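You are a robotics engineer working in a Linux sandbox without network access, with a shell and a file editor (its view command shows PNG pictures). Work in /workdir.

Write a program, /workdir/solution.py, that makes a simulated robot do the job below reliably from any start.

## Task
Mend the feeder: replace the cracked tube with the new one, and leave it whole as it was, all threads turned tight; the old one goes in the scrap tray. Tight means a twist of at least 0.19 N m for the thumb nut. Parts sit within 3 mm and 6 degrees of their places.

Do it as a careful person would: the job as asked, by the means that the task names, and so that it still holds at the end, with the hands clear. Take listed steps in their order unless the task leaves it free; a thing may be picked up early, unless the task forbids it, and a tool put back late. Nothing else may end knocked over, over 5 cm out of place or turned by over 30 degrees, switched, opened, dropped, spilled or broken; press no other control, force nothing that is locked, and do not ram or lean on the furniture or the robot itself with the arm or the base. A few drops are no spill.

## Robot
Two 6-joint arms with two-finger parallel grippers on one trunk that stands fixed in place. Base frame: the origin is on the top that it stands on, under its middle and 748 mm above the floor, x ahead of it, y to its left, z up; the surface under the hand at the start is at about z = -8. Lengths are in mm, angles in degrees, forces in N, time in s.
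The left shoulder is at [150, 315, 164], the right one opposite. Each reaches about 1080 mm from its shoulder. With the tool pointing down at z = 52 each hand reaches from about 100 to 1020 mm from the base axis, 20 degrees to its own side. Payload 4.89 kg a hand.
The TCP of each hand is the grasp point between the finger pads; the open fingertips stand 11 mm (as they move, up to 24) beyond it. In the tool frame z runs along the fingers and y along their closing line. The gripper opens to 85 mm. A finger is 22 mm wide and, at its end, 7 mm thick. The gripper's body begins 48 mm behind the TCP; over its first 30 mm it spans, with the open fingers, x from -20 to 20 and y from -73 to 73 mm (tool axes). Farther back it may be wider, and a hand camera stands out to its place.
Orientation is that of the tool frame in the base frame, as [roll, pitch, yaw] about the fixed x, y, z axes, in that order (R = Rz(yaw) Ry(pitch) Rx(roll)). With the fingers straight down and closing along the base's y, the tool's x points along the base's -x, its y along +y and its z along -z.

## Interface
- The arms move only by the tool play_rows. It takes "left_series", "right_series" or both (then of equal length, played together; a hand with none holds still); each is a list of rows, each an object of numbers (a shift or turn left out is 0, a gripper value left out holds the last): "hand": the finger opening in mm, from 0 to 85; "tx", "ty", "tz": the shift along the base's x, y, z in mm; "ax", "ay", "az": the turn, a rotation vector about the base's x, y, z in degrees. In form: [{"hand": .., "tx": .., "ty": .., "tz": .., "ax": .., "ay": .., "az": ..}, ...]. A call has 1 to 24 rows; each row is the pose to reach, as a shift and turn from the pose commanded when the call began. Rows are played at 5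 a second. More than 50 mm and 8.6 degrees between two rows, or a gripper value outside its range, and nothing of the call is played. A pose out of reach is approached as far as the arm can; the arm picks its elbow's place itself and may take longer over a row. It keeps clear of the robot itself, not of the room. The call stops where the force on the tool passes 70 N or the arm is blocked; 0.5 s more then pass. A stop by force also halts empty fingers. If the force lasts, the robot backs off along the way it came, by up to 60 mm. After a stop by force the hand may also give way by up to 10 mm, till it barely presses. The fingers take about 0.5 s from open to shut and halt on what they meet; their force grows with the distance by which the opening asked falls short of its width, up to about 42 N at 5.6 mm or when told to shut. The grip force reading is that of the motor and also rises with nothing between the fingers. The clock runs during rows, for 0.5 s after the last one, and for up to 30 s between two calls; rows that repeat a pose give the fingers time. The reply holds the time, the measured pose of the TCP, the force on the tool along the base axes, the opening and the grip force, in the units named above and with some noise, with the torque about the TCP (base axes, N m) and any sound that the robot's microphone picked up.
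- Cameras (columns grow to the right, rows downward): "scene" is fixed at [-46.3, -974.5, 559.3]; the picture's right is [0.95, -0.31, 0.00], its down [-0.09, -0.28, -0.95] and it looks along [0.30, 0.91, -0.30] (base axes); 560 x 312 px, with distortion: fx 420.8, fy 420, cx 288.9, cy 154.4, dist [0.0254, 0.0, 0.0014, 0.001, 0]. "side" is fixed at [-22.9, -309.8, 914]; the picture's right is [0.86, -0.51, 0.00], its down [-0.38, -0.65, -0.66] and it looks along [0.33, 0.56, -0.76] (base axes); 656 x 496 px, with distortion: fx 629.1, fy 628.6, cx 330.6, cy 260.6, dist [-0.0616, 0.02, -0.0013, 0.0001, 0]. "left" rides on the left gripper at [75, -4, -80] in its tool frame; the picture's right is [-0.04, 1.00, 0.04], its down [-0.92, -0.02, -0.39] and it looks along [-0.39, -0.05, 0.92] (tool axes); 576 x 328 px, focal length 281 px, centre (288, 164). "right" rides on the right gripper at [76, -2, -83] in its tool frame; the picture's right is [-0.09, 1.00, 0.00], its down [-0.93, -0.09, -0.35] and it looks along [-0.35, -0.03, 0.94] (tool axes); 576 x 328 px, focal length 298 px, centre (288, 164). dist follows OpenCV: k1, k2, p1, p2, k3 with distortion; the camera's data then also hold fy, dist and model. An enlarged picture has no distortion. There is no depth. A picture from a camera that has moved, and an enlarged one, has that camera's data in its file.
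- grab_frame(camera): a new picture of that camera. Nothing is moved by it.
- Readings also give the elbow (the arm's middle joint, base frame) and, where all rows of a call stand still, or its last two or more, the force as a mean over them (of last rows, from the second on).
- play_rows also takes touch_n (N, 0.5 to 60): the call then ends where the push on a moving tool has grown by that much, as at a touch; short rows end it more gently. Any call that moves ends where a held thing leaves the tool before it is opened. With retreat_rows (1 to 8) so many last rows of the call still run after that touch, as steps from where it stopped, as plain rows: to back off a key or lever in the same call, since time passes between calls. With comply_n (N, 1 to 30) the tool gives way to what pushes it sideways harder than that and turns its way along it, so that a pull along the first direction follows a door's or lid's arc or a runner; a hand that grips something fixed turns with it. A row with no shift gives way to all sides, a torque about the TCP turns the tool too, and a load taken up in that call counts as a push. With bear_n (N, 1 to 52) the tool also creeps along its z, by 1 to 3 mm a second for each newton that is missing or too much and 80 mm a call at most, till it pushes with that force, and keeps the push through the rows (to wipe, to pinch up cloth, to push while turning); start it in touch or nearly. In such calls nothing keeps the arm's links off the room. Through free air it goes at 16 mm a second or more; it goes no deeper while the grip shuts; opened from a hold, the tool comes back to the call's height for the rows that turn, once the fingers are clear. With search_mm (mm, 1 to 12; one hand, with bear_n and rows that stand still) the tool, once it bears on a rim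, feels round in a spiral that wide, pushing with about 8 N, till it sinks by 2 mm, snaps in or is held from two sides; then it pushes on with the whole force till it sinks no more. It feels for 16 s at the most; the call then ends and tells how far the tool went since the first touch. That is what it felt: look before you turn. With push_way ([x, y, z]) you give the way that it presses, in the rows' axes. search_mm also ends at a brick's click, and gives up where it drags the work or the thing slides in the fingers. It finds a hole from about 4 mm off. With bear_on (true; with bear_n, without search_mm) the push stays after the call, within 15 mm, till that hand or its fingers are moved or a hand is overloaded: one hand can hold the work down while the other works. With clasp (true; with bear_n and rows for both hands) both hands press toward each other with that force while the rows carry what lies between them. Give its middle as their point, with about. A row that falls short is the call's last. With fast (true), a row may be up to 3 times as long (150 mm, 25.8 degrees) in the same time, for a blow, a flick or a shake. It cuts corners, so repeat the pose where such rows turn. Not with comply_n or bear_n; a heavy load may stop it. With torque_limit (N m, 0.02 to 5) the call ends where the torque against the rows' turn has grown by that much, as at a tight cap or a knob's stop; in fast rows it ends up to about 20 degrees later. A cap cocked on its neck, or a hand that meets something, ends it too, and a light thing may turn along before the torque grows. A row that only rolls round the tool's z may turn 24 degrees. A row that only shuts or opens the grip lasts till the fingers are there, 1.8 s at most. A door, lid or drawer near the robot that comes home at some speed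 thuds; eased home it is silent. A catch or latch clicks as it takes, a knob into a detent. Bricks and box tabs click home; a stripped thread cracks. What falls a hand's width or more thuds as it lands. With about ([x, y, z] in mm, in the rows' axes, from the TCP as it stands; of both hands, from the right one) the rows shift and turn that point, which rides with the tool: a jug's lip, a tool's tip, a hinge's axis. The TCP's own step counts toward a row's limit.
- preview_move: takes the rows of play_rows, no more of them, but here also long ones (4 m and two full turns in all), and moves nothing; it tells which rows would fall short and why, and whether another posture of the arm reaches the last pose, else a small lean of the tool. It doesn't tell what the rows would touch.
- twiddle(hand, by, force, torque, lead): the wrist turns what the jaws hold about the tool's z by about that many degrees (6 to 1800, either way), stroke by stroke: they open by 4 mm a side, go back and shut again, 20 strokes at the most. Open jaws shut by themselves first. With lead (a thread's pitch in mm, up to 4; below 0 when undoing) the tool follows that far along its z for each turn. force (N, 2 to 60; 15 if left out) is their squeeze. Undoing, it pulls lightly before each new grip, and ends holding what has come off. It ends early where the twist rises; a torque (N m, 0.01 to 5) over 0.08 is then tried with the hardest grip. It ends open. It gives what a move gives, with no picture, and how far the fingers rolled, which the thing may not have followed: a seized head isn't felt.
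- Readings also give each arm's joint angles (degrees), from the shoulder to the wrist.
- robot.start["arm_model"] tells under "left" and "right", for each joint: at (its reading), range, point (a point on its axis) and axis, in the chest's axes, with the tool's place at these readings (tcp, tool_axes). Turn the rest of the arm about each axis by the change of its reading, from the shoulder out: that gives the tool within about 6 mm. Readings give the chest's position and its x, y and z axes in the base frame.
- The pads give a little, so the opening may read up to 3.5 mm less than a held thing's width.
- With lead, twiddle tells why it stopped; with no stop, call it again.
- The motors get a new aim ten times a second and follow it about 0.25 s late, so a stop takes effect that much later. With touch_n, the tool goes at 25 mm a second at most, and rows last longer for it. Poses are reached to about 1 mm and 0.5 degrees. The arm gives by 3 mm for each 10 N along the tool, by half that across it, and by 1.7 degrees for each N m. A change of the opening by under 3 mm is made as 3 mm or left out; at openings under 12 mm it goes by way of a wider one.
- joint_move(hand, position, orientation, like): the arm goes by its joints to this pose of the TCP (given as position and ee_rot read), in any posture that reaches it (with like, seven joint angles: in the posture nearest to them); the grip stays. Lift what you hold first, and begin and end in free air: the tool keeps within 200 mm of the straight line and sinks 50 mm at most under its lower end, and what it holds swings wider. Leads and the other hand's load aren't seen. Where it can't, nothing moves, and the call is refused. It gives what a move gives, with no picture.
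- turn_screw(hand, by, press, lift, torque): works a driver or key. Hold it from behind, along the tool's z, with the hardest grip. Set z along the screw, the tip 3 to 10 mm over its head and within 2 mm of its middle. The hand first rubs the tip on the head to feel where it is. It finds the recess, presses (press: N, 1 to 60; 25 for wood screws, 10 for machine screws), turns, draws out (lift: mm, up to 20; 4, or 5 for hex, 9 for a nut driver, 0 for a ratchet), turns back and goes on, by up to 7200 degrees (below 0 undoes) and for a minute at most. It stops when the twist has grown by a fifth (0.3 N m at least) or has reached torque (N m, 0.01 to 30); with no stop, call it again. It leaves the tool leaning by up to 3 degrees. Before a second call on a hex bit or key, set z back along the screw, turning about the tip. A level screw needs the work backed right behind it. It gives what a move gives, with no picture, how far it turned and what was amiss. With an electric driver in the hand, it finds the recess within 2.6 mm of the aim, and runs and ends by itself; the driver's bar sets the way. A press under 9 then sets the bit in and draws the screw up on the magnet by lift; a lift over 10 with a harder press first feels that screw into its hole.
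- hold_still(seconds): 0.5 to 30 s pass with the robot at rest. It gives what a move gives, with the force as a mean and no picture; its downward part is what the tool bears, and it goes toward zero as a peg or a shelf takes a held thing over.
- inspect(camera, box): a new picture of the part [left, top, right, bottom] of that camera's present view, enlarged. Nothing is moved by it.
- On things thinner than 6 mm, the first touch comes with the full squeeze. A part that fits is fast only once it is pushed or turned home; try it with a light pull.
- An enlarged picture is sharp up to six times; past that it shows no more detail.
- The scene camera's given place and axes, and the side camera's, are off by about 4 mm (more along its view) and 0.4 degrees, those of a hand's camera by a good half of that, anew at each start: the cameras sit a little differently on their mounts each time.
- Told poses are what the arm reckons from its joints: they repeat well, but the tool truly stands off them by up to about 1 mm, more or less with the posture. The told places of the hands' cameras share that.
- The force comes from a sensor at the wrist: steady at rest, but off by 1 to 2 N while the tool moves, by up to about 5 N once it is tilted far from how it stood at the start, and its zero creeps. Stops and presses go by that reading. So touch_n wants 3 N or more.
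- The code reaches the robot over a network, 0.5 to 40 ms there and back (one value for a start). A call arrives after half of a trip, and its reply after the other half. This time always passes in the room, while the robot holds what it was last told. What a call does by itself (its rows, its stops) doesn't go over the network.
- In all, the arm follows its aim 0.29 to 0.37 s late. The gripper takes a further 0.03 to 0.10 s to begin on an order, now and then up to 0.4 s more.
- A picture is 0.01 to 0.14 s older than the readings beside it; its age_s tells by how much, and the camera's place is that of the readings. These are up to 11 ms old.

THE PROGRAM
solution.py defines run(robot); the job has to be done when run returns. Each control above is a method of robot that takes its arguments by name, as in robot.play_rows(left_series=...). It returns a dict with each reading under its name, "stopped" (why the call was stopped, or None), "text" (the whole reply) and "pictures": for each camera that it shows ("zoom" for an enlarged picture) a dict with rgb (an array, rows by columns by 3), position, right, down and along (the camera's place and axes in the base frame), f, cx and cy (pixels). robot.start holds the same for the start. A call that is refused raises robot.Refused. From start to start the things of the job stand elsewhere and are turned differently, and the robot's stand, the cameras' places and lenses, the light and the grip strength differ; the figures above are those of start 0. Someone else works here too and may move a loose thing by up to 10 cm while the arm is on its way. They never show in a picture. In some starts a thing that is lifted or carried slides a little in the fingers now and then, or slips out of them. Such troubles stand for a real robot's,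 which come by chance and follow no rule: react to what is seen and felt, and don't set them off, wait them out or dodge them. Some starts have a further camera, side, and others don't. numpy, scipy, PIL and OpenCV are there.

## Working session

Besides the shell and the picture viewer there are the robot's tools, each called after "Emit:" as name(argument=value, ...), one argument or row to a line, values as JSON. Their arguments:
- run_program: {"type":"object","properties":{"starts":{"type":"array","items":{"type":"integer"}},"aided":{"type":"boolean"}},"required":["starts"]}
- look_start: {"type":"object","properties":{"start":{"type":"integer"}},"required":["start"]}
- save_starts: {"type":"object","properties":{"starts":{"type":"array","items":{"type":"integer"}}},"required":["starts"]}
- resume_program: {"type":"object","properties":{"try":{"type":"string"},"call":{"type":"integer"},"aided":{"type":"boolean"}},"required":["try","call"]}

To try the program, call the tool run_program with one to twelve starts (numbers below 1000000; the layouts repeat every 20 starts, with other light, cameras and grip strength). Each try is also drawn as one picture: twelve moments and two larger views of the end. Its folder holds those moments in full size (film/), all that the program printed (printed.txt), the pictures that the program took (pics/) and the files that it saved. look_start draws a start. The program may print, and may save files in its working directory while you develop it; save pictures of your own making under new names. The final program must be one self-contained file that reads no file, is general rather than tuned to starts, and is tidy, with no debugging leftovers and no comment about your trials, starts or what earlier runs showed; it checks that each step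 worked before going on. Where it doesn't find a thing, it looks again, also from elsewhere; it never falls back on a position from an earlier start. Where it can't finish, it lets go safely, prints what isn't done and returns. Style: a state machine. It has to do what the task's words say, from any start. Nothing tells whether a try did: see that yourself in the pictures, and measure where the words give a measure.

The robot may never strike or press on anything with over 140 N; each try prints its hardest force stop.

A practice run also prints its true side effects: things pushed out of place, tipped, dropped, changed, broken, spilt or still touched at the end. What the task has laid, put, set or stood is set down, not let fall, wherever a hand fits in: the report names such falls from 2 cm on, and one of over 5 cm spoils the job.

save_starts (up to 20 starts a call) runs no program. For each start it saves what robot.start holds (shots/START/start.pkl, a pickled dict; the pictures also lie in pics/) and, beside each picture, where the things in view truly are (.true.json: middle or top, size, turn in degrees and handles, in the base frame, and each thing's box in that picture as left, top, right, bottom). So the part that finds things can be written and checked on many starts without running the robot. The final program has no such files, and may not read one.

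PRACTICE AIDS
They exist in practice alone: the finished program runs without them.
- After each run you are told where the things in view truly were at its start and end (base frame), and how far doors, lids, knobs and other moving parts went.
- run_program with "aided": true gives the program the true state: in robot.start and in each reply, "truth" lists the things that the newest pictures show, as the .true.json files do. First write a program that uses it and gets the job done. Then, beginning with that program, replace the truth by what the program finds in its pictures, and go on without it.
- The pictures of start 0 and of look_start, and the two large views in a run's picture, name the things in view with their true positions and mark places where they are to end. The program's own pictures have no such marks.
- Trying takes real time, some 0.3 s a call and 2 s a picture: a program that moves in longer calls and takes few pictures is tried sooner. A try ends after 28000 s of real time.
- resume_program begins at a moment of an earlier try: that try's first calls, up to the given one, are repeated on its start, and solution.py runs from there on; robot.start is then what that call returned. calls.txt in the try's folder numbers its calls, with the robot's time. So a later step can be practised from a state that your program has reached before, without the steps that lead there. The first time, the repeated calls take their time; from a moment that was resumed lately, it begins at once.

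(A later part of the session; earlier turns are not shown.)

```bash
cd /workdir/dev && cat src/f_plan.py src/g_scout.py
```

```text
# ------------------------------------------------------------------ planning

MARGINS = (12.0, 4.0, 0.0)  # the room that a plan should leave, and what will do failing that
STAND_OFF = 70.0
YAWS = np.arange(0, 360, 10.0)
SPINS = sorted(span(180, 30), key=abs)[:-1]


def backed_off(poses, rise=STAND_OFF):
    """Poses drawn back along the fingers until they have risen by so much."""
    along = tool_axes(poses)[..., 2]
    poses = poses.copy()
    poses[..., :3] -= along * rise / np.maximum(-along[..., 2:], 0.7)
    return poses


def poses_holding(points, place, yaws, tilts):
    """Tool poses that bring points of the tool frame to a place."""
    poses = np.zeros((len(yaws), 5))
    poses[:, 3], poses[:, 4] = yaws, tilts
    poses[:, :3] = place - (tool_axes(poses) @ np.asarray(points, float)[..., None])[..., 0]
    return poses


def standing_poses(part, grips, place, spin=0.0):
    """For grips on a part, the poses that stand it upright at a place, turned by spin."""
    axes = tool_axes(grips)
    feet = np.einsum("ni,nij->nj", part.at - grips[:, :3], axes)
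    axis = part.axes[:, 2] @ axes
    return poses_holding(feet, place, grips[:, 3] + spin, np.degrees(np.arctan2(-axis[:, 0], -axis[:, 2])))


def grip_width(part):
    return part.shape.width * part.scale


def opening(part):
    return min(grip_width(part) + 22, 85)


def grip_poses(part, table):
    """Tool poses that grip a part across its axis, with the fingertips off the table."""
    if part.lean > 1:
        side, slant = grid((1, -1), (45, 0, -45)).T
        yaws, tilts = bearing(part.axes[:, 2]) + 90 - 90 * side, slant - side * part.lean
    else:
        yaws = part.yaw + grid((0, 180), span(50, 10)).sum(1) if part.shape.bars else YAWS
        slant = tilts = np.full(len(yaws), part.shape.tilt)
    tip = fingertip(grip_width(part))
    corners = np.outer(np.sign(slant), [11, 0, 0]) + tip * UP
    poses = poses_holding(corners, part.point(part.shape.grip), yaws, tilts)
    depth = tip * np.cos(np.radians(tilts)) + 11 * np.abs(np.sin(np.radians(tilts)))
    poses[:, 2] = np.maximum(poses[:, 2], table + depth + 2)
    return poses[np.abs(tilts) < 75]


@dataclass
class Transfer:
    """How a part is to be moved: by which grip, where to and at what yaw of the tool."""
    grip: np.ndarray
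    place: np.ndarray
    yaw: float


class Room:
    """What is known to stand on the table, and the room that it leaves to the arms."""

    def __init__(self, arms):
        self.arms = arms
        self.things = {}
        self.table = 0.0
        self.depth = 400.0  # beyond this x, other things may stand beside the leaflet

    def others(self, *names):
        return [thing for name, thing in self.things.items() if name not in names]

    def gaps(self, balls, skip=()):
        """The gap between each ball and the nearest thing, the table or the wall."""
        centres, radii = balls[..., :3], balls[..., 3]
        behind, beside, _ = np.moveaxis(self.things["leaflet"].local(centres), -1, 0)
        gaps = [thing.distance(centres) for thing in self.others(*skip)]
        gaps.append(np.where(radii > 15, centres[..., 2] - self.table + 4, np.inf))
        gaps.append(np.max([self.depth - centres[..., 0], 240 - np.abs(beside), centres[..., 2] - 200], 0))
        return np.min(gaps + [180 - behind], 0) - radii

    def clearance(self, arm, poses, gap, held=None, skip=()):
        """The free room round an arm at each pose; at a thing in skip, the fingers need less."""
        (near, middle, far), _, _, slack = arm.posture(poses)
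        balls = np.concatenate([gripper_balls(gap)] + ([held.balls()] if held else []))
        closeness = np.where(np.linalg.norm(balls[:, ::2], axis=1) < 80, 2.5, 1.0) if skip else 1.0
        hand, links = carried(balls, poses), np.concatenate([near[:, 3:], middle, far], 1)
        other = next(other for other in self.arms if other is not arm)
        fixed = np.concatenate([MAST, other.balls(other.park)])[None]
        return np.min([(self.gaps(hand, skip) * closeness).min(1), self.gaps(links, skip).min(1) - 8,
                       3 * slack + 8, ball_gap(np.concatenate([links, hand], 1), fixed) - 12,
                       ball_gap(np.concatenate([far[:, 4:], hand], 1), near) - 12], 0)

    def room_to_handle(self, arm, part, poses, margin):
        """The least room on the ways to and from grips on a part, which is lifted over the rod."""
        top = self.things["feeder"].point(SHAPES["dish"].height)[2] + 60
        lift = np.maximum(top - poses[:, 2:3], STAND_OFF) * [0, 0, 1, 0, 0]
        room = np.full(len(poses), 25.0)
        for stage in (poses, backed_off(poses), poses + lift, backed_off(poses, STAND_OFF / 2), poses + lift / 2):
            left = room >= margin
            if left.any():
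                room[left] = np.minimum(room[left], self.clearance(arm, stage[left], opening(part), skip=[part.name]))
        return np.where(room >= margin, room, -np.inf)

    def transfer(self, arm, part, grips, goals, margin):
        """The best way to bring a part to one of the goals (cost, place, spin), or None."""
        grips = arm.unwound(grips)
        grip_costs = 0.05 * np.abs(grips[:, 3] - arm.pose[3]) - self.room_to_handle(arm, part, grips, margin)
        grips, grip_costs = grips[np.isfinite(grip_costs)], grip_costs[np.isfinite(grip_costs)]
        options = []
        for cost, place, spin in goals if len(grips) else ():
            ends = arm.unwound(standing_poses(part, grips, place, spin))
            costs = cost + grip_costs + 0.2 * np.abs(ends - grips)[:, 3] - self.room_to_handle(arm, part, ends, margin)
            best = costs.argmin()
            if np.isfinite(costs[best]):
                options.append((costs[best], Transfer(grips[best], place, ends[best, 3])))
            if len(options) == 16:
                break
        return min(options, key=lambda option: option[0], default=(0, None))[1]

    def route(self, arm, goal, gap, held=None):
        """The corners of the quickest free way to a goal, through a net of poses to pass by."""
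        ends = np.array([arm.pose, goal])
        top = ends[:, 2].max()
        over = [at_height(end, z) for end, z in product(ends, (top, top + 40, top + 100, 340, 460))]
        scattered = np.random.default_rng(0).uniform((150, -350, 130, -180, 0), (450, 350, 560, 180, 45), (60, 5))
        at_ends = self.clearance(arm, ends, gap, held) - 1
        for needed, growth in ((15, 0.15), (min(4, *at_ends), 0)):

            def free(poses):
                away = np.linalg.norm(poses[:, None] - ends, axis=2)
                return self.clearance(arm, poses, gap, held) >= np.minimum((at_ends + growth * away).min(1), needed)

            net = np.r_[over, arm.unwound(scattered)]
            net = np.r_[ends, net[free(net)]]
            steps = net[:, None] - net
            times = 0.5 + np.linalg.norm(steps[..., :3], axis=2) / 200 + np.linalg.norm(steps[..., 3:], axis=2) / 60
            checked = set()
            while len(checked) < 250:
                way, before = [1], dijkstra(times, indices=0, return_predecessors=True)[1]
                while way[0] > 0:
                    way.insert(0, before[way[0]])
                if way[0] < 0:
                    break
                leg = next((leg for leg in zip(way, way[1:]) if leg not in checked), None)
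                if not leg:
                    return net[way[1:]]
                checked.add(leg)
                if not free(between(*net[list(leg)], 15, 5)).all():
                    times[leg] = np.inf
        raise Trouble(f"no free way was found for the {arm.side} arm")

    def bareness(self, spots, skip=()):
        """How far each spot of the table is from the nearest thing or the robot's feet."""
        spots = spots * [1, 1, 0] + (self.table + 4) * UP
        return np.min([thing.distance(spots) for thing in self.others(*skip)]
                      + [np.abs(spots - arm.base)[:, :2].max(1) - 105 for arm in self.arms]
                      + [level_distance(spots, MAST[0]) - MAST[0, 3]], 0)

    def free_spots(self, part):
        """Places on the bare table where a part can be put by, with their costs, the best first."""
        feet = [self.things["leaflet"].place(np.array([0, y, 0])) for y in (-200, 200)]
        feet += [arm.base for arm in self.arms] + [thing.at for thing in self.others(part.name)]
        table = cv2.convexHull(np.float32(feet)[:, :2].copy())
        spots = grid(np.arange(110, self.depth, 25), span(400, 25), [self.table])
        spots = spots[[cv2.pointPolygonTest(table, tuple(spot[:2]), True) > 30 for spot in spots]]
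        room = self.bareness(spots, [part.name]) - part.shape.radius * part.scale
        costs = 0.2 * level_distance(spots, self.things["feeder"].at) - np.minimum(room, 30)
        return [(costs[index], spots[index]) for index in np.argsort(costs) if room[index] > 12]


# ------------------------------------------------------------ finding things

TABLE_AREA = (-80, 520, -480, 600)
SURE = 0.62  # the support from which a thing counts as seen


class Scout:
    """Looks over the table with both hands' cameras and keeps the room's things up to date."""

    def __init__(self, room):
        self.room, self.arms, self.things = room, room.arms, room.things

    def view(self, arm, points=None):
        links = np.concatenate([MAST] + [each.balls(each.pose) for each in self.arms])
        links = links[np.linalg.norm(links[:, :3] - arm.tcp, axis=1) > 160]
        return View(arm.picture(points), arm.tcp, arm.axes, arm.gap, arm.mount, links)

    def travel(self, arm, goal, gap=None, held=None):
        for pose in self.room.route(arm, arm.unwound(goal[None])[0], max(gap or 0, arm.gap), held):
            arm.move(pose, 30 if held else 40, gap)

    def overview(self, area):
        return [self.view(arm, grid(area[:2], area[2:], [self.room.table])) for arm in self.arms]

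    def man_lookouts(self):
        for arm in self.arms:
            if not arm.stands_at(arm.lookout):
                arm.move(arm.lookout)

    def viewpoints(self):
        """Bring the cameras to one viewpoint after another, beginning at their lookouts."""
        yield
        for shift, arm in product(((60, 120, 0, 0, -15), (60, -150, 0, 0, -15), (0, 0, 0, 0, 15)), self.arms):
            arm.move(arm.lookout + np.multiply(shift, [1, arm.inward, 1, 1, 1]))
            yield
            arm.move(arm.lookout)

    def seek(self, name, attempt):
        """Make an attempt at finding a thing from each viewpoint in turn."""
        found = next(filter(None, (attempt() for _ in self.viewpoints())), None)
        self.man_lookouts()
        if not found:
            raise Trouble(f"the {name} is nowhere to be seen")
        self.things[name] = found

    def closely(self, thing):
        """The support for a thing in enlarged pictures, and where they show it."""
        others = self.room.others(thing.name)
        arms = sorted(self.arms, key=lambda arm: not arm.calibrated)
        sightings = []
        for arm in arms:
            sightings.append(sight(self.view(arm, thing.hull(20)), thing, others))
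            if sightings[-1][0] > 0.75:
                break
        return max(sightings, key=lambda sighting: sighting[0])

    def candidates(self, views, guesses, area, step):
        name = guesses[0].name
        return search(views, guesses, area, step, lambda spots: self.room.bareness(spots, [name]) > 8)[:4]

    def find_feeder(self, parts, scales):
        views = self.overview(TABLE_AREA)
        guesses = [standing("feeder", self.room.table * UP, 0, scale, parts) for scale in scales]
        for guess in self.candidates(views, guesses, TABLE_AREA, 8):
            feeder, mounts = register(views, (0, 1), guess, (7, 5, 4, 2.5, 1.5))
            if support(views, feeder) > SURE:
                for arm, mount in zip(self.arms, mounts):
                    arm.mount = arm.mount if arm.calibrated else mount
                return feeder

    def find_fixture(self, name, views, yaws, scales, area):
        """Find the leaflet or the tray, whose yaw and size are not known."""
        guesses = [standing(name, self.room.table * UP, yaw, scale) for yaw, scale in product(yaws, scales)]
        others = self.room.others(name)
        fits = [refine(views, guess, 12 * LEVEL, [6 * UP], 0.06, others, (7, 5, 4, 2.5, 1.5))
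                for guess in self.candidates(views, guesses, area, 9)]
        return surest((support(views, thing, others), thing) for thing in fits)

    def find_leaflet(self):
        return self.find_fixture("leaflet", [self.view(arm) for arm in self.arms],
                                 span(35, 5), (0.96, 1.02, 1.08), (260, 620, -360, 360))

    def find_tray(self):
        return self.find_fixture("tray", self.overview(TABLE_AREA), span(40, 10), (1.0, 1.12), TABLE_AREA)

    def find_part(self, name, leans, areas):
        guesses = resting(name, self.room.table, self.things["feeder"].scale, leans)
        for area in areas:
            found = surest(map(self.closely, self.candidates(self.overview(area), guesses, area, 4)))
            if found:
                return found

    def discover(self):
        """Find all the things of the job as they stand at the beginning."""
        self.seek("feeder", lambda: self.find_feeder(FOUND_ORDER, (1.0, 1.1)))
        self.room.table = self.things["feeder"].at[2]
        self.seek("leaflet", self.find_leaflet)
        self.seek("tray", self.find_tray)
        self.seek("new tube", lambda: self.find_part("new tube", (0,), [TABLE_AREA]))
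        self.room.depth = max(400, *(thing.at[0] + 110 for thing in self.room.others("leaflet")))

    def find_again(self, lost):
        name, (x, y, _) = lost.name, lost.middle
        if name == "feeder":
            self.seek(name, lambda: self.find_feeder(lost.parts, [lost.scale]))
            self.things[name] = lost.moved((self.things[name].at - lost.at) * [1, 1, 0])
        elif name == "tray":
            self.seek(name, self.find_tray)
        else:
            self.seek(name, lambda: self.find_part(name, lost.shape.leans,
                                                   [(x - 120, x + 120, y - 120, y + 120), TABLE_AREA]))

    def missing(self):
        """Check on each loose thing; those that are not where they were are taken off the list."""
        lost = []
        for thing in self.room.others("leaflet"):
            sureness, seen = self.closely(thing)
            if sureness < SURE:
                lost.append(self.things.pop(thing.name))
            elif level_distance(seen.at, thing.at) > 4:
                self.things[thing.name] = seen
        return lost


def surest(sightings):
    """The best supported thing, if that is enough; the search ends at a beyond-doubt one."""
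    best, found = SURE, None
    for sureness, thing in sightings:
        if sureness > best:
            best, found = sureness, thing
        if best > 0.8:
            break
    return found
```

```bash
cd /workdir/dev && cat src/h_job.py
```

```text
# ------------------------------------------------------------- state machine

THREAD_PITCH = 1.0
SNUG, TIGHT_ENOUGH, TIGHT = 0.08, 0.22, 0.32
HOLD_DOWN = (22, 32, 42)  # pushes that keep the loose feeder from turning along with the nut
PECKS = [radius * heading(angle) for radius, count in ((0, 1), (1.6, 6), (3.2, 10))
         for angle in np.arange(0, 360, 360 / count)]
CALIBRATION_VIEWS = ((-90, 0, 290), (-45, 40, 150), (45, 40, 150), (90, 0, 290))  # yaw, tilt, height
MOST_TROUBLES = 10


class Job:
    """Each state is a method that does one step, checks it and returns the next state."""

    def __init__(self, robot):
        self.robot = robot
        self.arms = [Arm(robot, side) for side in ("right", "left")]
        self.room = Room(self.arms)
        self.things = self.room.things
        self.scout = Scout(self.room)
        self.arm = None          # the arm at work; the other one is parked
        self.name = None         # the part that is being handled
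        self.errand = None       # the state that delivers it
        self.plan = None
        self.held = None         # the part in the tool frame, while it is in the fingers
        self.lost = []           # things that have to be found again
        self.tight = False
        self.reviewed = False    # whether nothing was handled since the last look over the table

    def run(self):
        state, troubles = self.start, 0
        while state:
            try:
                state = state()
            except (Trouble, self.robot.Refused) as trouble:
                print(f"{state.__name__}: {trouble}")
                troubles += 1
                state = self.recover if troubles < MOST_TROUBLES else self.give_up

    # States that look and decide.

    def start(self):
        """Raise both hands to where their cameras see the whole table."""
        for arm in self.arms:
            arm.move(at_height(arm.pose, max(arm.pose[2], 430)) - [25, 0, 0, 0, 0])
        self.scout.man_lookouts()
        self.things.clear()
        self.scout.discover()
        self.arm = min(self.arms, key=lambda arm: level_distance(arm.base, self.feeder.at))
        return self.choose

    def review(self):
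        """Check from above that all things are where they should be, and find those that are not."""
        self.withdraw()
        self.scout.man_lookouts()
        self.lost += self.scout.missing()
        for thing in sorted(self.lost, key=lambda thing: thing.name != "feeder"):
            if not self.found_on_rod(thing.name):
                self.scout.find_again(thing)
            self.lost.remove(thing)
        self.reviewed = True
        return self.choose

    def choose(self):
        """Decide which part goes where next, and plan how."""
        self.attach()
        self.name, self.errand = self.next_errand()
        if not self.errand:
            return None if self.reviewed else self.review
        if self.name in self.feeder.parts:
            self.detach()
        grips, goals = grip_poses(self.part, self.room.table), self.goals()
        for margin, arm in product(MARGINS, sorted(self.arms, key=lambda arm: arm is not self.arm)):
            self.plan = self.room.transfer(arm, self.part, grips, goals, margin)
            if self.plan:
                self.employ(arm)
                return self.calibrate if not arm.calibrated else self.aim if self.errand == self.mount else self.pick
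        raise Trouble(f"neither arm has room to move the {self.name}")

    def calibrate(self):
        """Look at the feeder from several sides to learn how the hand's camera really sits."""
        self.attach()
        arm, feeder = self.arm, self.feeder
        views = [self.scout.view(arm, feeder.hull(15))]
        for yaw, tilt, height in CALIBRATION_VIEWS:
            yaws = bearing(feeder.at - arm.base) + yaw + np.array(sorted(span(90, 10), key=abs))
            poses = arm.unwound(backed_off(poses_holding(np.zeros(3), feeder.point(60), yaws, tilt),
                                           (height - 60) * feeder.scale))
            for pose in poses[self.room.clearance(arm, poses, 85) > 15][:1]:
                self.scout.travel(arm, pose, 85)
                views.append(self.scout.view(arm, feeder.hull(10)))
        _, feeder = best_match(views, [feeder], grid(span(8, 2), span(8, 2), span(12, 2)), 2)
        feeder, (mount,) = register(views, [0] * len(views), feeder, (10, 8, 6, 4, 2.5, 1.5))
        if min(support([view], feeder) for view in views) < 0.5:
            raise Trouble("the pictures of the feeder do not agree")
        if "collar" in feeder.parts:
            rest = replace(feeder, parts=tuple(name for name in feeder.parts if name != "collar"))
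            feeder = max((feeder.moved(rotation=spin * UP) for spin in span(90, 1.5)),
                         key=lambda turned: support(views, turned.seat_of("collar"), [rest]))
        arm.mount, arm.calibrated = mount, True
        self.things.update({name: thing.moved((feeder.at[2] - self.room.table) * UP)
                            for name, thing in self.things.items()})
        self.things.update({name: replace(thing, scale=feeder.scale)
                            for name, thing in self.things.items() if thing.shape.width})
        self.things["feeder"], self.room.table = feeder, feeder.at[2]
        return self.choose

    def aim(self):
        """With the hand still empty, see the rod from where the next part will come."""
        plan = self.plan
        pose = standing_poses(self.part, plan.grip[None], plan.place, plan.yaw - plan.grip[3])[0]
        self.scout.travel(self.arm, backed_off(pose), opening(self.part))
        return self.pick if self.inspect_feeder() else self.choose

    # States that move a part.

    def pick(self):
        """Look at the part from close by, then grip it."""
        arm, planned = self.arm, self.plan.grip
        turning = self.name == "nut" and self.on_rod(self.part)
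        if turning:
            way = 1 if self.errand == self.screw else -1
            planned[3] += way * arm.roll_left(planned, way)
        self.scout.travel(arm, backed_off(planned), opening(self.part))
        view = self.scout.view(arm, self.part.hull(22))
        sureness, part = sight(view, self.part, self.room.others(self.name))
        if sureness < SURE:
            raise Trouble(f"the {self.name} is not where it was")
        self.things[self.name] = part
        if self.on_rod(part):
            self.things["feeder"] = replace(self.feeder, at=np.r_[part.at[:2], self.room.table],
                                            axes=part.axes if part.shape.bars else self.feeder.axes)
        grips = arm.unwound(grip_poses(part, self.room.table))
        grip = grips[np.abs(grips - planned)[:, 3:].sum(1).argmin()]
        grip[3] = planned[3] if turning else grip[3]
        if np.abs(grip - planned).max() > 10:
            return self.choose
        if arm.feel(grip):
            raise Trouble(f"the hand met something on its way to the {self.name}")
        arm.settle(grip)
        arm.tare = arm.force[2]
        arm.grip(grip_width(part))
        if not -5 < arm.gap - grip_width(part) < 3:
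            raise Trouble(f"the fingers did not close on the {self.name}")
        self.held = self.things.pop(self.name).seen_from(arm.tcp, arm.axes)
        self.held = self.held.moved(self.held.middle * [0, -1, 0])
        return self.screw if self.errand == self.screw else self.unscrew if turning else self.lift

    def lift(self):
        """Raise the part off the rod or the table."""
        part = self.part
        top = self.rod_top + 16 if self.on_rod(part) else part.at[2] + 35
        self.arm.move(raised(self.arm.pose, max(top - part.at[2], 10)), 12)
        return self.errand

    def put_aside(self):
        self.carry_over(self.plan.place + STAND_OFF * UP)
        self.set_down(self.plan.place)
        return self.choose

    def scrap(self):
        self.carry_over(self.plan.place + STAND_OFF * UP)
        self.confirm("tray")
        self.set_down(self.plan.place)
        return self.choose

    def mount(self):
        """Lower the part over the rod; where it catches, try again a little to the side."""
        arm, seat = self.arm, self.feeder.seat_of(self.name).at
        if self.name == "nut":
            self.plan.yaw += arm.roll_left(np.r_[seat + 40 * UP, self.plan.yaw, 0], 1)
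        self.carry_over(np.r_[seat[:2], self.rod_top + 18])
        self.confirm("feeder")
        entry = seat[2] + 6 if "tube" in self.name else self.rod_top
        home = self.rod_top - 1.2 if self.name == "nut" else seat[2] + 2.5
        self.gauge()
        arm.feel(self.pose_for(np.r_[seat[:2], entry + 8]))
        for peck in PECKS:
            arm.settle(self.pose_for(np.r_[seat[:2], self.part.at[2]] + peck))
            touched = arm.feel(self.pose_for(seat + peck - 5 * UP), 3)
            self.gauge()
            if touched and self.part.at[2] < home:
                return self.screw if self.name == "nut" else self.leave_mounted
            arm.move(raised(arm.pose, 6))
        raise Trouble(f"the {self.name} does not go down to its seat")

    def leave_mounted(self):
        self.release()
        self.things[self.name] = self.feeder.seat_of(self.name)
        self.attach()
        self.tight &= self.inspect_feeder()
        return self.choose

    # States that turn the nut.

    def unscrew(self):
        arm = self.arm
        for force in HOLD_DOWN:
            arm.bear(force)
            self.turn_nut(42, 6)
            if abs(arm.twist) < SNUG:
                break
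            self.turn_nut(-42, 6)
        else:
            raise Trouble("the nut does not come loose")
        arm.bear(0)
        for _ in range(16):
            self.turn_nut(arm.roll_left(arm.pose, 1), 23.5)
            if not self.threaded():
                return self.lift
            self.regrip(-1)
        raise Trouble("the nut does not come off")

    def screw(self):
        """Run the nut down, fast while it is far from the roof, until it is snug."""
        arm, misses = self.arm, 0
        seat = self.feeder.seat_of("nut").at
        for _ in range(40):
            room = arm.roll_left(arm.pose, -1)
            if room < 10:
                if self.threaded():
                    self.regrip(1)
                    continue
                misses += 1
                if misses > 2:
                    raise Trouble("the nut does not take the thread")
                self.turn_nut(arm.roll_left(arm.pose, 1), 23.5)
            elif self.part.at[2] > seat[2] + 3.2:
                arm.bear(4)
                self.turn_nut(-room, 23.5, torque_limit=0.15)
            else:
                arm.bear(HOLD_DOWN[0])
                self.turn_nut(-min(room, 165), 7, torque_limit=SNUG)
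            if arm.twist > SNUG:
                return self.tighten
        raise Trouble("the nut does not run down")

    def tighten(self):
        arm = self.arm
        for force in HOLD_DOWN:
            if arm.roll_left(arm.pose, -1) < 45:
                self.regrip(1)
            arm.bear(force + 4)
            first_yaw, most = arm.pose[3], arm.twist
            while most < TIGHT and first_yaw - arm.pose[3] < 30:
                self.turn_nut(-3 if arm.twist < 0.17 else -1.5, 4)
                most = max(most, arm.twist)
            if most >= TIGHT_ENOUGH:
                self.tight = True
                return self.leave_mounted
        raise Trouble("the nut does not get tight")

    # States after a trouble.

    def recover(self):
        """Free the hand, then look the table over."""
        if not self.arm:
            return self.start
        self.free_hand()
        return self.review

    def give_up(self):
        try:
            if self.arm:
                self.free_hand()
                self.withdraw()
        except (Trouble, self.robot.Refused) as trouble:
            print(f"give_up: {trouble}")
        parts = self.feeder.parts if "feeder" in self.things else FOUND_ORDER
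        undone = [f"the {name} is not mounted" for name in MENDED_ORDER if name not in parts]
        undone += ["the cracked tube is not in the tray"] * (not self.scrapped)
        undone += ["the nut has not been tightened"] * (not self.tight)
        print("Not done:", "; ".join(undone or ["the last check"]))

    # What the states share.

    @property
    def feeder(self):
        return self.things["feeder"]

    @property
    def part(self):
        return self.held.riding_on(self.arm.tcp, self.arm.axes) if self.held else self.things[self.name]

    @property
    def rod_top(self):
        return self.feeder.point(SHAPES["dish"].height)[2]

    @property
    def scrapped(self):
        tray, tube = self.things.get("tray"), self.things.get("cracked tube")
        return bool(tray and tube and np.abs(tray.local(tube.middle)[:2]).max() < 42)

    def withdraw(self):
        if not self.arm.stands_at(self.arm.lookout):
            self.scout.travel(self.arm, self.arm.lookout, 85)

    def employ(self, arm):
        """Make this the arm at work, and park the other."""
        if arm is not self.arm:
            self.withdraw()
        for other in self.arms:
            if other is not arm and not other.stands_at(other.park):
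                other.move(other.park)
        if arm.stands_at(arm.park):
            arm.move(arm.lookout)
        self.arm, self.reviewed = arm, False

    def on_rod(self, part):
        return part.lean < 20 and level_distance(part.middle, self.feeder.at) < 20

    def next_errand(self):
        parts = self.feeder.parts
        for part in self.room.others("feeder", "leaflet", "tray", "cracked tube"):
            if part.lean > 1 or part.at[2] > self.room.table + 2:
                return part.name, self.put_aside
        if "cracked tube" in parts[:-1]:
            return parts[-1], self.put_aside
        if not self.scrapped:
            return "cracked tube", self.scrap
        if parts != MENDED_ORDER:
            return MENDED_ORDER[len(parts)], self.mount
        return "nut", None if self.tight else self.screw

    def goals(self):
        """Where the part may go, as (cost, place, spin), the best first."""
        part, spins = self.part, SPINS
        if self.errand == self.put_aside:
            spots = self.room.free_spots(part)
            return sorted(((cost, spot, spin) for (cost, spot), spin in product(spots, (0, 45, -45, 90, -90, 180))),
                          key=lambda goal: goal[0] + 0.4 * abs(goal[2]))
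        if self.errand == self.scrap:
            return [(0, self.things["tray"].at + 4 * UP, spin) for spin in spins]
        if part.shape.period:
            spins = wrap(self.feeder.yaw - part.yaw, 180) + np.array([0, 180])
        return [(0, self.feeder.seat_of(self.name).at, spin) for spin in spins]

    def belongs_on_top(self, name):
        parts = self.feeder.parts + (name,)
        return parts in (FOUND_ORDER[:len(parts)], MENDED_ORDER[:len(parts)])

    def attach(self):
        """Count a loose part that stands at its seat to the feeder."""
        for part in self.room.others():
            if self.belongs_on_top(part.name) and self.seated(part):
                self.things["feeder"] = replace(self.feeder, parts=self.feeder.parts + (part.name,))
                del self.things[part.name]

    def detach(self):
        """Count the feeder's top part as a loose one."""
        *below, top = self.feeder.parts
        self.things[top] = self.feeder.seat_of(top)
        self.things["feeder"] = replace(self.feeder, parts=tuple(below))

    def seated(self, part):
        off = part.middle - self.feeder.seat_of(part.name).middle
        return np.hypot(*off[:2]) < 4 and abs(off[2]) < 3 and part.lean < 6

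    def found_on_rod(self, name):
        """See whether a lost part has dropped onto its seat."""
        if "feeder" in self.things and self.belongs_on_top(name):
            sureness, part = self.scout.closely(self.feeder.seat_of(name))
            if sureness > 0.7:
                self.things[name] = part
        return name in self.things

    def confirm(self, name):
        thing = self.things[name]
        sureness, seen = sight(self.scout.view(self.arm, thing.hull(10)), thing, [self.part])
        if sureness < 0.5 or level_distance(seen.at, thing.at) > 10:
            raise Trouble(f"the {name} is not where it was")

    def inspect_feeder(self):
        """Measure where the rod stands, and tell whether the top part sits properly."""
        feeder = self.feeder
        view = self.scout.view(self.arm, feeder.hull(4))
        sureness, feeder = sight(view, feeder, self.room.others("feeder"))
        if sureness < 0.5:
            raise Trouble("the feeder is not where it was")
        dish = refine([view], feeder.seat_of("dish"), 2 * LEVEL, others=[replace(feeder, parts=feeder.parts[1:])])
        self.things["feeder"] = replace(feeder, at=dish.at)
        name = feeder.parts[-1]
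        if name != "dish":
            self.detach()
            _, top = best_match([view], [self.things[name]], grid(span(2, 1), span(2, 1), range(10)), 1)
            self.things[name] = refine([view], top, 2 * AXES, 2 * LEVEL, others=[self.feeder])
            self.attach()
        return name in self.feeder.parts

    def gauge(self):
        """See how the part sits in the fingers, where it may have slid or swung."""
        arm, part = self.arm, self.part
        view = self.scout.view(arm, part.hull(10))
        x, y, z = arm.axes.T
        spin = [3 * part.axes[:, 2]] * bool(part.shape.period)
        kept = refine([view], part, [2 * np.cross(y, part.axes[:, 2]), y], spin, reaches=(8, 6, 4, 2.5, 1.5))
        _, slid = best_match([view], [kept.moved(rotation=angle * y) for angle in span(15, 3)],
                             grid(span(10, 1), span(10, 1)) @ [x, z], 1)
        slid = refine([view], slid, [3 * x, y, 3 * z], [3 * y] + spin, reaches=(6, 4, 2.5, 1.5))
        moved = np.linalg.norm(slid.hull() - kept.hull(), axis=1).max() > 2
        better = support([view], slid) > support([view], kept) + 0.08
        self.held = (slid if moved and better else kept).seen_from(arm.tcp, arm.axes)

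    def pose_for(self, place, yaw=None):
        """The tool pose that stands the held part upright at a place."""
        spin = 0.0 if yaw is None else yaw - self.arm.pose[3]
        if yaw is None and self.errand == self.mount and self.part.shape.period:
            spin = wrap(self.feeder.yaw - self.part.yaw, 180)
        return standing_poses(self.part, self.arm.pose[None], place, spin)[0]

    def carry_over(self, place):
        self.scout.travel(self.arm, self.pose_for(place, self.plan.yaw), held=self.held)

    def set_down(self, place):
        self.gauge()
        self.arm.move(self.pose_for(place + STAND_OFF * UP))
        touched = self.arm.feel(self.pose_for(place - 8 * UP))
        if not touched or self.part.at[2] > place[2] + 15:
            raise Trouble(f"the {self.name} did not come down on a bare place")
        name, part = self.name, self.part
        self.release()
        self.things[name] = standing(name, np.r_[part.at[:2], place[2]], part.yaw, part.scale)

    def release(self):
        """Open the fingers and draw them back."""
        arm, part = self.arm, self.part
        if self.name == "nut" and arm.push > 3:
            arm.bear(1)
        self.things[self.name], self.held = part, None
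        arm.set_gap(opening(part))
        arm.move(backed_off(arm.pose), 20)

    def free_hand(self):
        """Put down what the fingers hold, or note that it is gone, and get clear of the things."""
        arm = self.arm
        if self.held and not arm.least_gap:
            self.lost.append(self.part)
            self.held = None
        elif self.held and self.name == "nut" and self.on_rod(self.part) and self.threaded():
            self.release()
        elif self.held:
            self.errand = self.put_aside
            self.lift()
            plan = self.room.transfer(arm, self.part, arm.pose[None], self.goals(), 0)
            if not plan:
                raise Trouble(f"there is no place to put the {self.name} down")
            self.plan = plan
            self.put_aside()
        elif arm.least_gap:
            arm.set_gap(arm.least_gap + 28)
        if self.room.clearance(arm, arm.pose[None], 85)[0] < 10:
            arm.move(backed_off(arm.pose), 15)

    def turn_nut(self, angle, step, **options):
        stopped = self.arm.roll(angle, step, self.part.at, THREAD_PITCH, **options)
        if stopped and not options:
            raise Trouble(f"turning the nut was stopped: {stopped}")

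    def regrip(self, way):
        """Let the nut go, roll the wrist to the end of its range and grip again."""
        arm, nut = self.arm, self.part
        arm.bear(0)
        arm.set_gap(grip_width(nut) + 12)
        arm.roll(way * arm.roll_left(arm.pose, way), 23.5, nut.at)
        arm.tare = arm.force[2]
        arm.grip(grip_width(nut))

    def threaded(self):
        """Pull lightly on the nut: the feeder's weight hangs on it while it is on the thread."""
        self.arm.bear(0)
        self.arm.nudge(3)
        pull = -self.arm.push
        self.arm.nudge(-3)
        return pull > 2


def run(robot):
    Job(robot).run()
```

```bash
cd /workdir/dev && cat hooks.py; cat build.sh; cat lg; cat vw.py; cat mock.py
```

```text
# ---- development hooks (not part of the final program)
import pickle as _pk, sys as _sys, traceback as _tb
np.set_printoptions(precision=1, suppress=True, linewidth=200)
_D = dict(n=0, calls=0, clock=0, truth={}, f=None)
def _log(*a):
    if _D['f'] is None: _D['f'] = open('log.txt', 'w')
    print(*a, file=_D['f'], flush=True)
class _Robot:
    def __init__(s, r): s._r = r; s.start = r.start; s.Refused = r.Refused
    def __getattr__(s, k):
        def call(**kw):
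            rep = getattr(s._r, k)(**kw); _D['calls'] += 1; _D['clock'] = rep.get('clock', _D['clock']); _D['rep'] = rep
            if k != 'play_rows':
                _D['truth'] = {t['name']: t for t in rep.get('truth') or [] if 'centre' in t}
            return rep
        return call
_TN = {'feeder': 'feeder dish', 'collar': 'perch collar', 'ring': 'top ring', 'roof': 'feeder roof', 'nut': 'thumb nut', 'tray': 'scrap tray'}
def _tr(name):
    t = _D['truth'].get(_TN.get(name, name))
    return f"TRUE {t['centre']} yaw {t['yaw']} tilt {t['tilt']}" if t else ''
def _b(t): return f"{t.name} mid {t.middle} lean {t.lean:.1f} yaw {t.yaw:.0f}"
def _wrap(owner, name, after=None, before=None):
    g = globals(); f = getattr(owner, name) if owner else g[name]
    def w(*a, **k):
        if before: before(*a, **k)
        try: r = f(*a, **k)
        except Exception as e:
            _log('  !!', name, repr(e)[:150]); raise
        if after: after(r, *a, **k)
        return r
    w.__name__ = name
    setattr(owner, name, w) if owner else g.__setitem__(name, w)
def _view(v, sc, arm, points=None):
    _D['n'] += 1; v.n = _D['n']; job = _D['job']
    pic = {k: x for k, x in v.picture.items() if k != 'rgb'}
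    th = list(sc.things.values()) + ([job.part] if job.held else [])
    _pk.dump(dict(pic=pic, png=cv2.imencode('.png', np.asarray(v.picture['rgb']))[1], tcp=v.tcp, axes=v.tool, gap=v.gap, mount=arm.mount, links=v.links,
                  side=arm.side, truth=_D['truth'], things=[(t.name, t.at, t.axes, t.scale, t.parts) for t in th]), _D['vf']); _D['vf'].flush()
def _rows(r, arm, shifts, gap=None, **o):
    fr = _sys._getframe(2); names = []
    while fr and len(names) < 8:
        names.append(fr.f_code.co_name); fr = fr.f_back
    names = [n for n in names if n not in ('w', 'play', 'move', 'run', '<listcomp>')][:2]
    _log(f"    r#{_D['calls']} t{_D['clock']:.0f} {arm.side[0]} {'<'.join(names)} n{len(shifts)} {arm.pose} g{arm.gap} F{arm.force} M{arm.twist}", (r or '')[:40], _D['rep'].get('heard') or '')
_wrap(Scout, 'view', _view); _wrap(Arm, 'play_shifts', _rows)
_wrap(None, 'sight', lambda r, v, t, *a, **k: _log(f"  sight v{v.n} {r[0]:.2f} {_b(r[1])} moved {r[1].middle - t.middle}", _tr(t.name)))
_wrap(None, 'register', lambda r, vs, *a: _log("  register", [(v.n, round(support([v], r[0]), 2)) for v in vs], r[0].at, round(r[0].scale, 3), np.round(r[1], 2).tolist(), _tr('feeder')))
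_wrap(Scout, 'seek', lambda r, s, n, a: _log("  found", _b(s.things[n]), round(s.things[n].scale, 3), _tr(n)))
_wrap(Job, 'gauge', lambda r, j: _log(f"  gauge v{_D['n']} {_b(j.part)} change(tool) {j.held.middle - _D['h'].middle}", _tr(j.name)), lambda j: _D.__setitem__('h', j.held))
_wrap(Job, 'seated', lambda r, j, p: p.lean > 0.01 and _log(f"  seated {r} {p.name} off {p.middle - j.feeder.seat_of(p.name).middle} lean {p.lean:.1f} rod {j.feeder.at}", _tr(p.name)))
for _s in 'start review choose calibrate aim pick lift put_aside scrap mount leave_mounted unscrew screw tighten recover give_up'.split():
    _wrap(Job, _s, before=lambda j, _s=_s: _log(f"STATE {_s} {j.name} #{_D['calls']} t{_D['clock']:.0f}"))
_wrap(Room, 'transfer', lambda r, room, arm, part, *a: _log("  plan", arm.side, part.name, r and (r.grip, r.place, round(r.yaw))))
def run(robot):
    _D['vf'] = open('views.pkl', 'wb'); _D['job'] = job = Job(_Robot(robot))
    try: job.run()
    except Exception: _log(_tb.format_exc()); print(_tb.format_exc()[-600:])
    print('end', _D['clock'], _D['calls'], _D['n'])
#!/bin/sh
# build.sh [dev]
cd /workdir && cat dev/src/*.py > solution.py && [ "$1" = dev ] && cat dev/hooks.py >> solution.py; python3 -m py_compile solution.py && wc -l solution.py
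#!/bin/bash
# lg RUN FROM_CALL TO_CALL : log excerpt
awk -v a=$2 -v b=$3 '{if(match($0,/#[0-9]+/)) n=substr($0,RSTART+1,RLENGTH-1)+0; if(n>=a&&n<=b) print}' /workdir/runs/$1/log.txt | sed 's/  */ /g; s/\[ /[/g; s/ \]/]/g; s/ lean 0.0//; s/ tilt 0//; s/\.0\([],]\)/\1/g; s/stopped in row/STOP/; s/array//g; s/ (\(right\|left\) hand)//' | cut -c1-${4:-150}
from common import *
S=load_src(); np.set_printoptions(precision=2,suppress=True,linewidth=170)
TN={'feeder':'feeder dish','dish':'feeder dish','collar':'perch collar','ring':'top ring','roof':'feeder roof','nut':'thumb nut','tray':'scrap tray'}
_C={}
def recs(run):
    if run not in _C:
        f=open(glob.glob(f'/workdir/runs/{run}/views.pkl')[0],'rb'); L=[None]
        try:
            while 1: L.append(pickle.load(f))
        except Exception: pass
        _C[run]=L
    return _C[run]
def view(run,n):
    d=recs(run)[n]; v=S.View({**d['pic'],'rgb':cv2.imdecode(d['png'],1)},d['tcp'],d['axes'],d['gap'],d['mount'],d['links'])
    v.things={t[0]:S.Body(*t) for t in d['things']}; v.truth={k:d['truth'][TN.get(k,k)] for k in list(S.SHAPES)+['feeder'] if TN.get(k,k) in d['truth']}; v.mount=d['mount']; v.side=d['side']; return v
if __name__=='__main__':
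    cols,W=int(sys.argv[1]),int(sys.argv[2]); ims=[]
    for a in sys.argv[3:]:
        if 'start' in a: run=a; continue
        v=view(run,int(a.rstrip('p'))); ims.append(overlay(v,[] if a.endswith('p') else [t for t in v.things.values()],2,label=f'{run[4:]} v{a}'))
    sheet(ims,cols,W)
from common import *
import time,sys
S=load_src(); np.set_printoptions(precision=0,suppress=True,linewidth=200)
class Rb:
    class Refused(Exception): pass
def play_shifts(a,shifts,gap=None,**o):
    sh=np.array(shifts,float); assert len(sh)<=24
    a.aim,a.aim_axes=a.aim+sh[-1,:3],S.turn(sh[-1,3:])@a.aim_axes
    g=a.gap if gap is None else gap
    if sys._getframe(3).f_code.co_name=='grip': g+=7
    a.read({a.side+'_'+k:v for k,v in dict(position=a.aim,ee_rot=S.Rotation.from_matrix(a.aim_axes).as_euler('xyz',degrees=True),finger_gap=g,contact_force=[0,0,0],moment=[0,0,0]).items()})
    a.robot.t+=0.5+0.2*len(sh)
S.Arm.play_shifts=play_shifts
def feel(a,goal,step=5,force=6):
    c=sys._getframe(1).f_code.co_name
    up=8 if c=='set_down' else 5 if step==3 else 0
    a.move(S.raised(goal,up),step); return up>0
S.Arm.feel=feel
S.Scout.view=lambda *a:None
def discover(sc):
    T=R.T; z=T['feeder dish']['foot_top_z'][0]; k=T['feeder dish']['size'][2]/171; L=T['leaflet']; y=T['scrap tray_top']
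    j=lambda:np.r_[rng.uniform(-1,1,2)*JIT,0]
    sc.things.update(feeder=S.standing('feeder',[*T['feeder dish']['centre'][:2],z],0,k,S.FOUND_ORDER),
      leaflet=S.standing('leaflet',np.r_[L['centre'][:2],z]-S.heading(np.array(L['yaw']+90))*L['size'][1]/2,L['yaw']+90,L['size'][0]/414),
      tray=S.standing('tray',[*y['top'][:2],z],y['yaw'],y['size'][0]/108))
    sc.things['new tube']=S.standing('new tube',[*T['new tube']['centre'][:2],z],0,k); sc.room.table=z
    if JIT:
        n=rng.choice(['feeder','tray','new tube'])
        for _ in range(100):
            t=sc.things[n].moved(j())
            if sc.room.bareness(t.at[None],[n])[0]>t.shape.radius*t.scale+15: sc.things[n]=t; break
S.Scout.discover=discover
S.Scout.closely=lambda s,t,*a:(1,t)
S.sight=lambda v,t,*a:(1,S.replace(t,axes=S.turn([0,0,R.yaw])) if t.name=='collar' and t.at[2]>30 else t)
S.best_match=lambda v,g,*a:(1,g[0]); S.register=lambda v,c,f,r:(R.note.append(f'cal{len(v)}') or f,[np.zeros(6)]); S.support=lambda v,t,*a:1-(t.name=='collar')*abs(S.wrap(t.yaw-R.yaw,180))
S.Job.gauge=lambda j:None; S.Job.inspect_feeder=lambda j:True
def spin(j):
    P=np.tile(j.arm.pose,(36,1)); P[:,3]=S.YAWS; P=j.arm.unwound(P); c=j.room.clearance(j.arm,P,40,skip=['nut'])
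    c=c[np.abs(j.arm.posture(P)[2])<164].min()
    if c<10: R.note.append(f'SPIN{c:.0f}')
def unscrew(j): spin(j); j.turn_nut(j.arm.roll_left(j.arm.pose,1),23.5); return j.lift
def screw(j): spin(j); j.tight=True; return j.leave_mounted
S.Job.unscrew=unscrew; S.Job.screw=screw
tr=S.Room.transfer
def transfer(room,arm,part,*a):
    p=tr(room,arm,part,*a)
    if p: R.plans.append((arm.side,p))
    if V: print('  ',arm.side,part.name,p and (p.grip,p.place,round(p.yaw)))
    R.note.append(arm.side[0]+('' if p else '-'+part.name[:3])); return p
S.Room.transfer=transfer
def terms(room,arm,poses,gap,skip,held=None):
    (near,middle,far),_,roll,slack=arm.posture(poses)
    hand=S.carried(S.gripper_balls(gap),poses); links=np.concatenate([near[:,3:],middle,far],1)
    other=next(o for o in room.arms if o is not arm); al=np.concatenate([links,hand],1)
    d={t.name[0].upper() if t.name in('feeder','leaflet','tray') else 'p':(t.distance(al[...,:3])-al[...,3]).min(1) for t in room.others(*skip)}
    d.update(g=np.minimum(room.gaps(hand,skip).min(1),room.gaps(links,skip).min(1)-8)+8.1,j=3*slack+4,r=3*(168-np.abs(roll))+3.9,m=S.ball_gap(al,S.MAST[None])-15,o=S.ball_gap(al,other.balls(other.park)[None])-15,s=S.ball_gap(np.concatenate([far[:,4:],hand],1),near)-15)
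    return d
def why(j,part,P=None):
    room=j.room; top=j.rod_top+50
    for arm in j.arms:
        P=arm.unwound(S.grip_poses(S.replace(part,name='short tube') if part.name=='collar' else part,room.table)); out=[]
        for st in (P,S.backed_off(P),P+np.maximum(top-P[:,2:3],70)*[0,0,1,0,0]):
            d=terms(room,arm,st,S.opening(part),[part.name]); k=list(d); v=np.array([d[q] for q in k]); c=room.clearance(arm,st,S.opening(part),skip=[part.name])
            out.append(''.join('.' if c[i]>=4 else k[v[:,i].argmin()] for i in range(len(P))))
        print('    ',arm.side[0],part.name[:3],part.at,round(part.yaw),' '.join(out))
IM=[]
sc0=S.Job.scrap
def draw(j):
    im=np.full((330,560,3),255,np.uint8); q=lambda p:(int(300-p[1]/2),int(280-p[0]/2))
    G=S.grid(560-2*np.arange(330),600-2*np.arange(560),[0]); im[(j.room.bareness(G)<1).reshape(330,560)]=200
    for t in j.room.others('leaflet','tray'):
        cv2.circle(im,q(t.at),int(t.shape.radius*t.scale/2),(0,120,0)); cv2.putText(im,t.name[:3],q(t.at),0,.4,(0,0,0))
    for side,p in R.plans:
        for a,y in((p.grip,p.grip[3]),(p.place,p.yaw)): p.grip[4] and cv2.line(im,q(a),q(a[:3]-150*S.heading(y)),(0,0,255) if side=='right' else (255,0,0))
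    IM.append((im,str(s)))
def scrap(j): draw(j); return sc0(j)
S.Job.scrap=scrap
def stop(j):
    draw(j)
    if W and not j.held: why(j,j.part); j.errand==j.mount and why(j,j.feeder.seat_of(j.name))
S.Job.recover=stop
W='w' in sys.argv and not sys.argv.remove('w')
JIT=float(sys.argv[1]); ss=[int(a) for a in sys.argv[2:]] or range(20); V=len(ss)==1
for s in ss:
    rng=np.random.default_rng(s); R=Rb(); R.start=start(s%20); R.T=truth(s%20); R.t=0; R.note=[]; R.plans=[]; t=time.time(); R.yaw=rng.uniform(0,180) if JIT else R.T['feeder dish']['yaw']
    j=S.Job(R); j.run()
    print(s,'sim',round(R.t),'cpu',round(time.time()-t),' '.join(R.note),flush=True)
sheet(IM,4,480)
```

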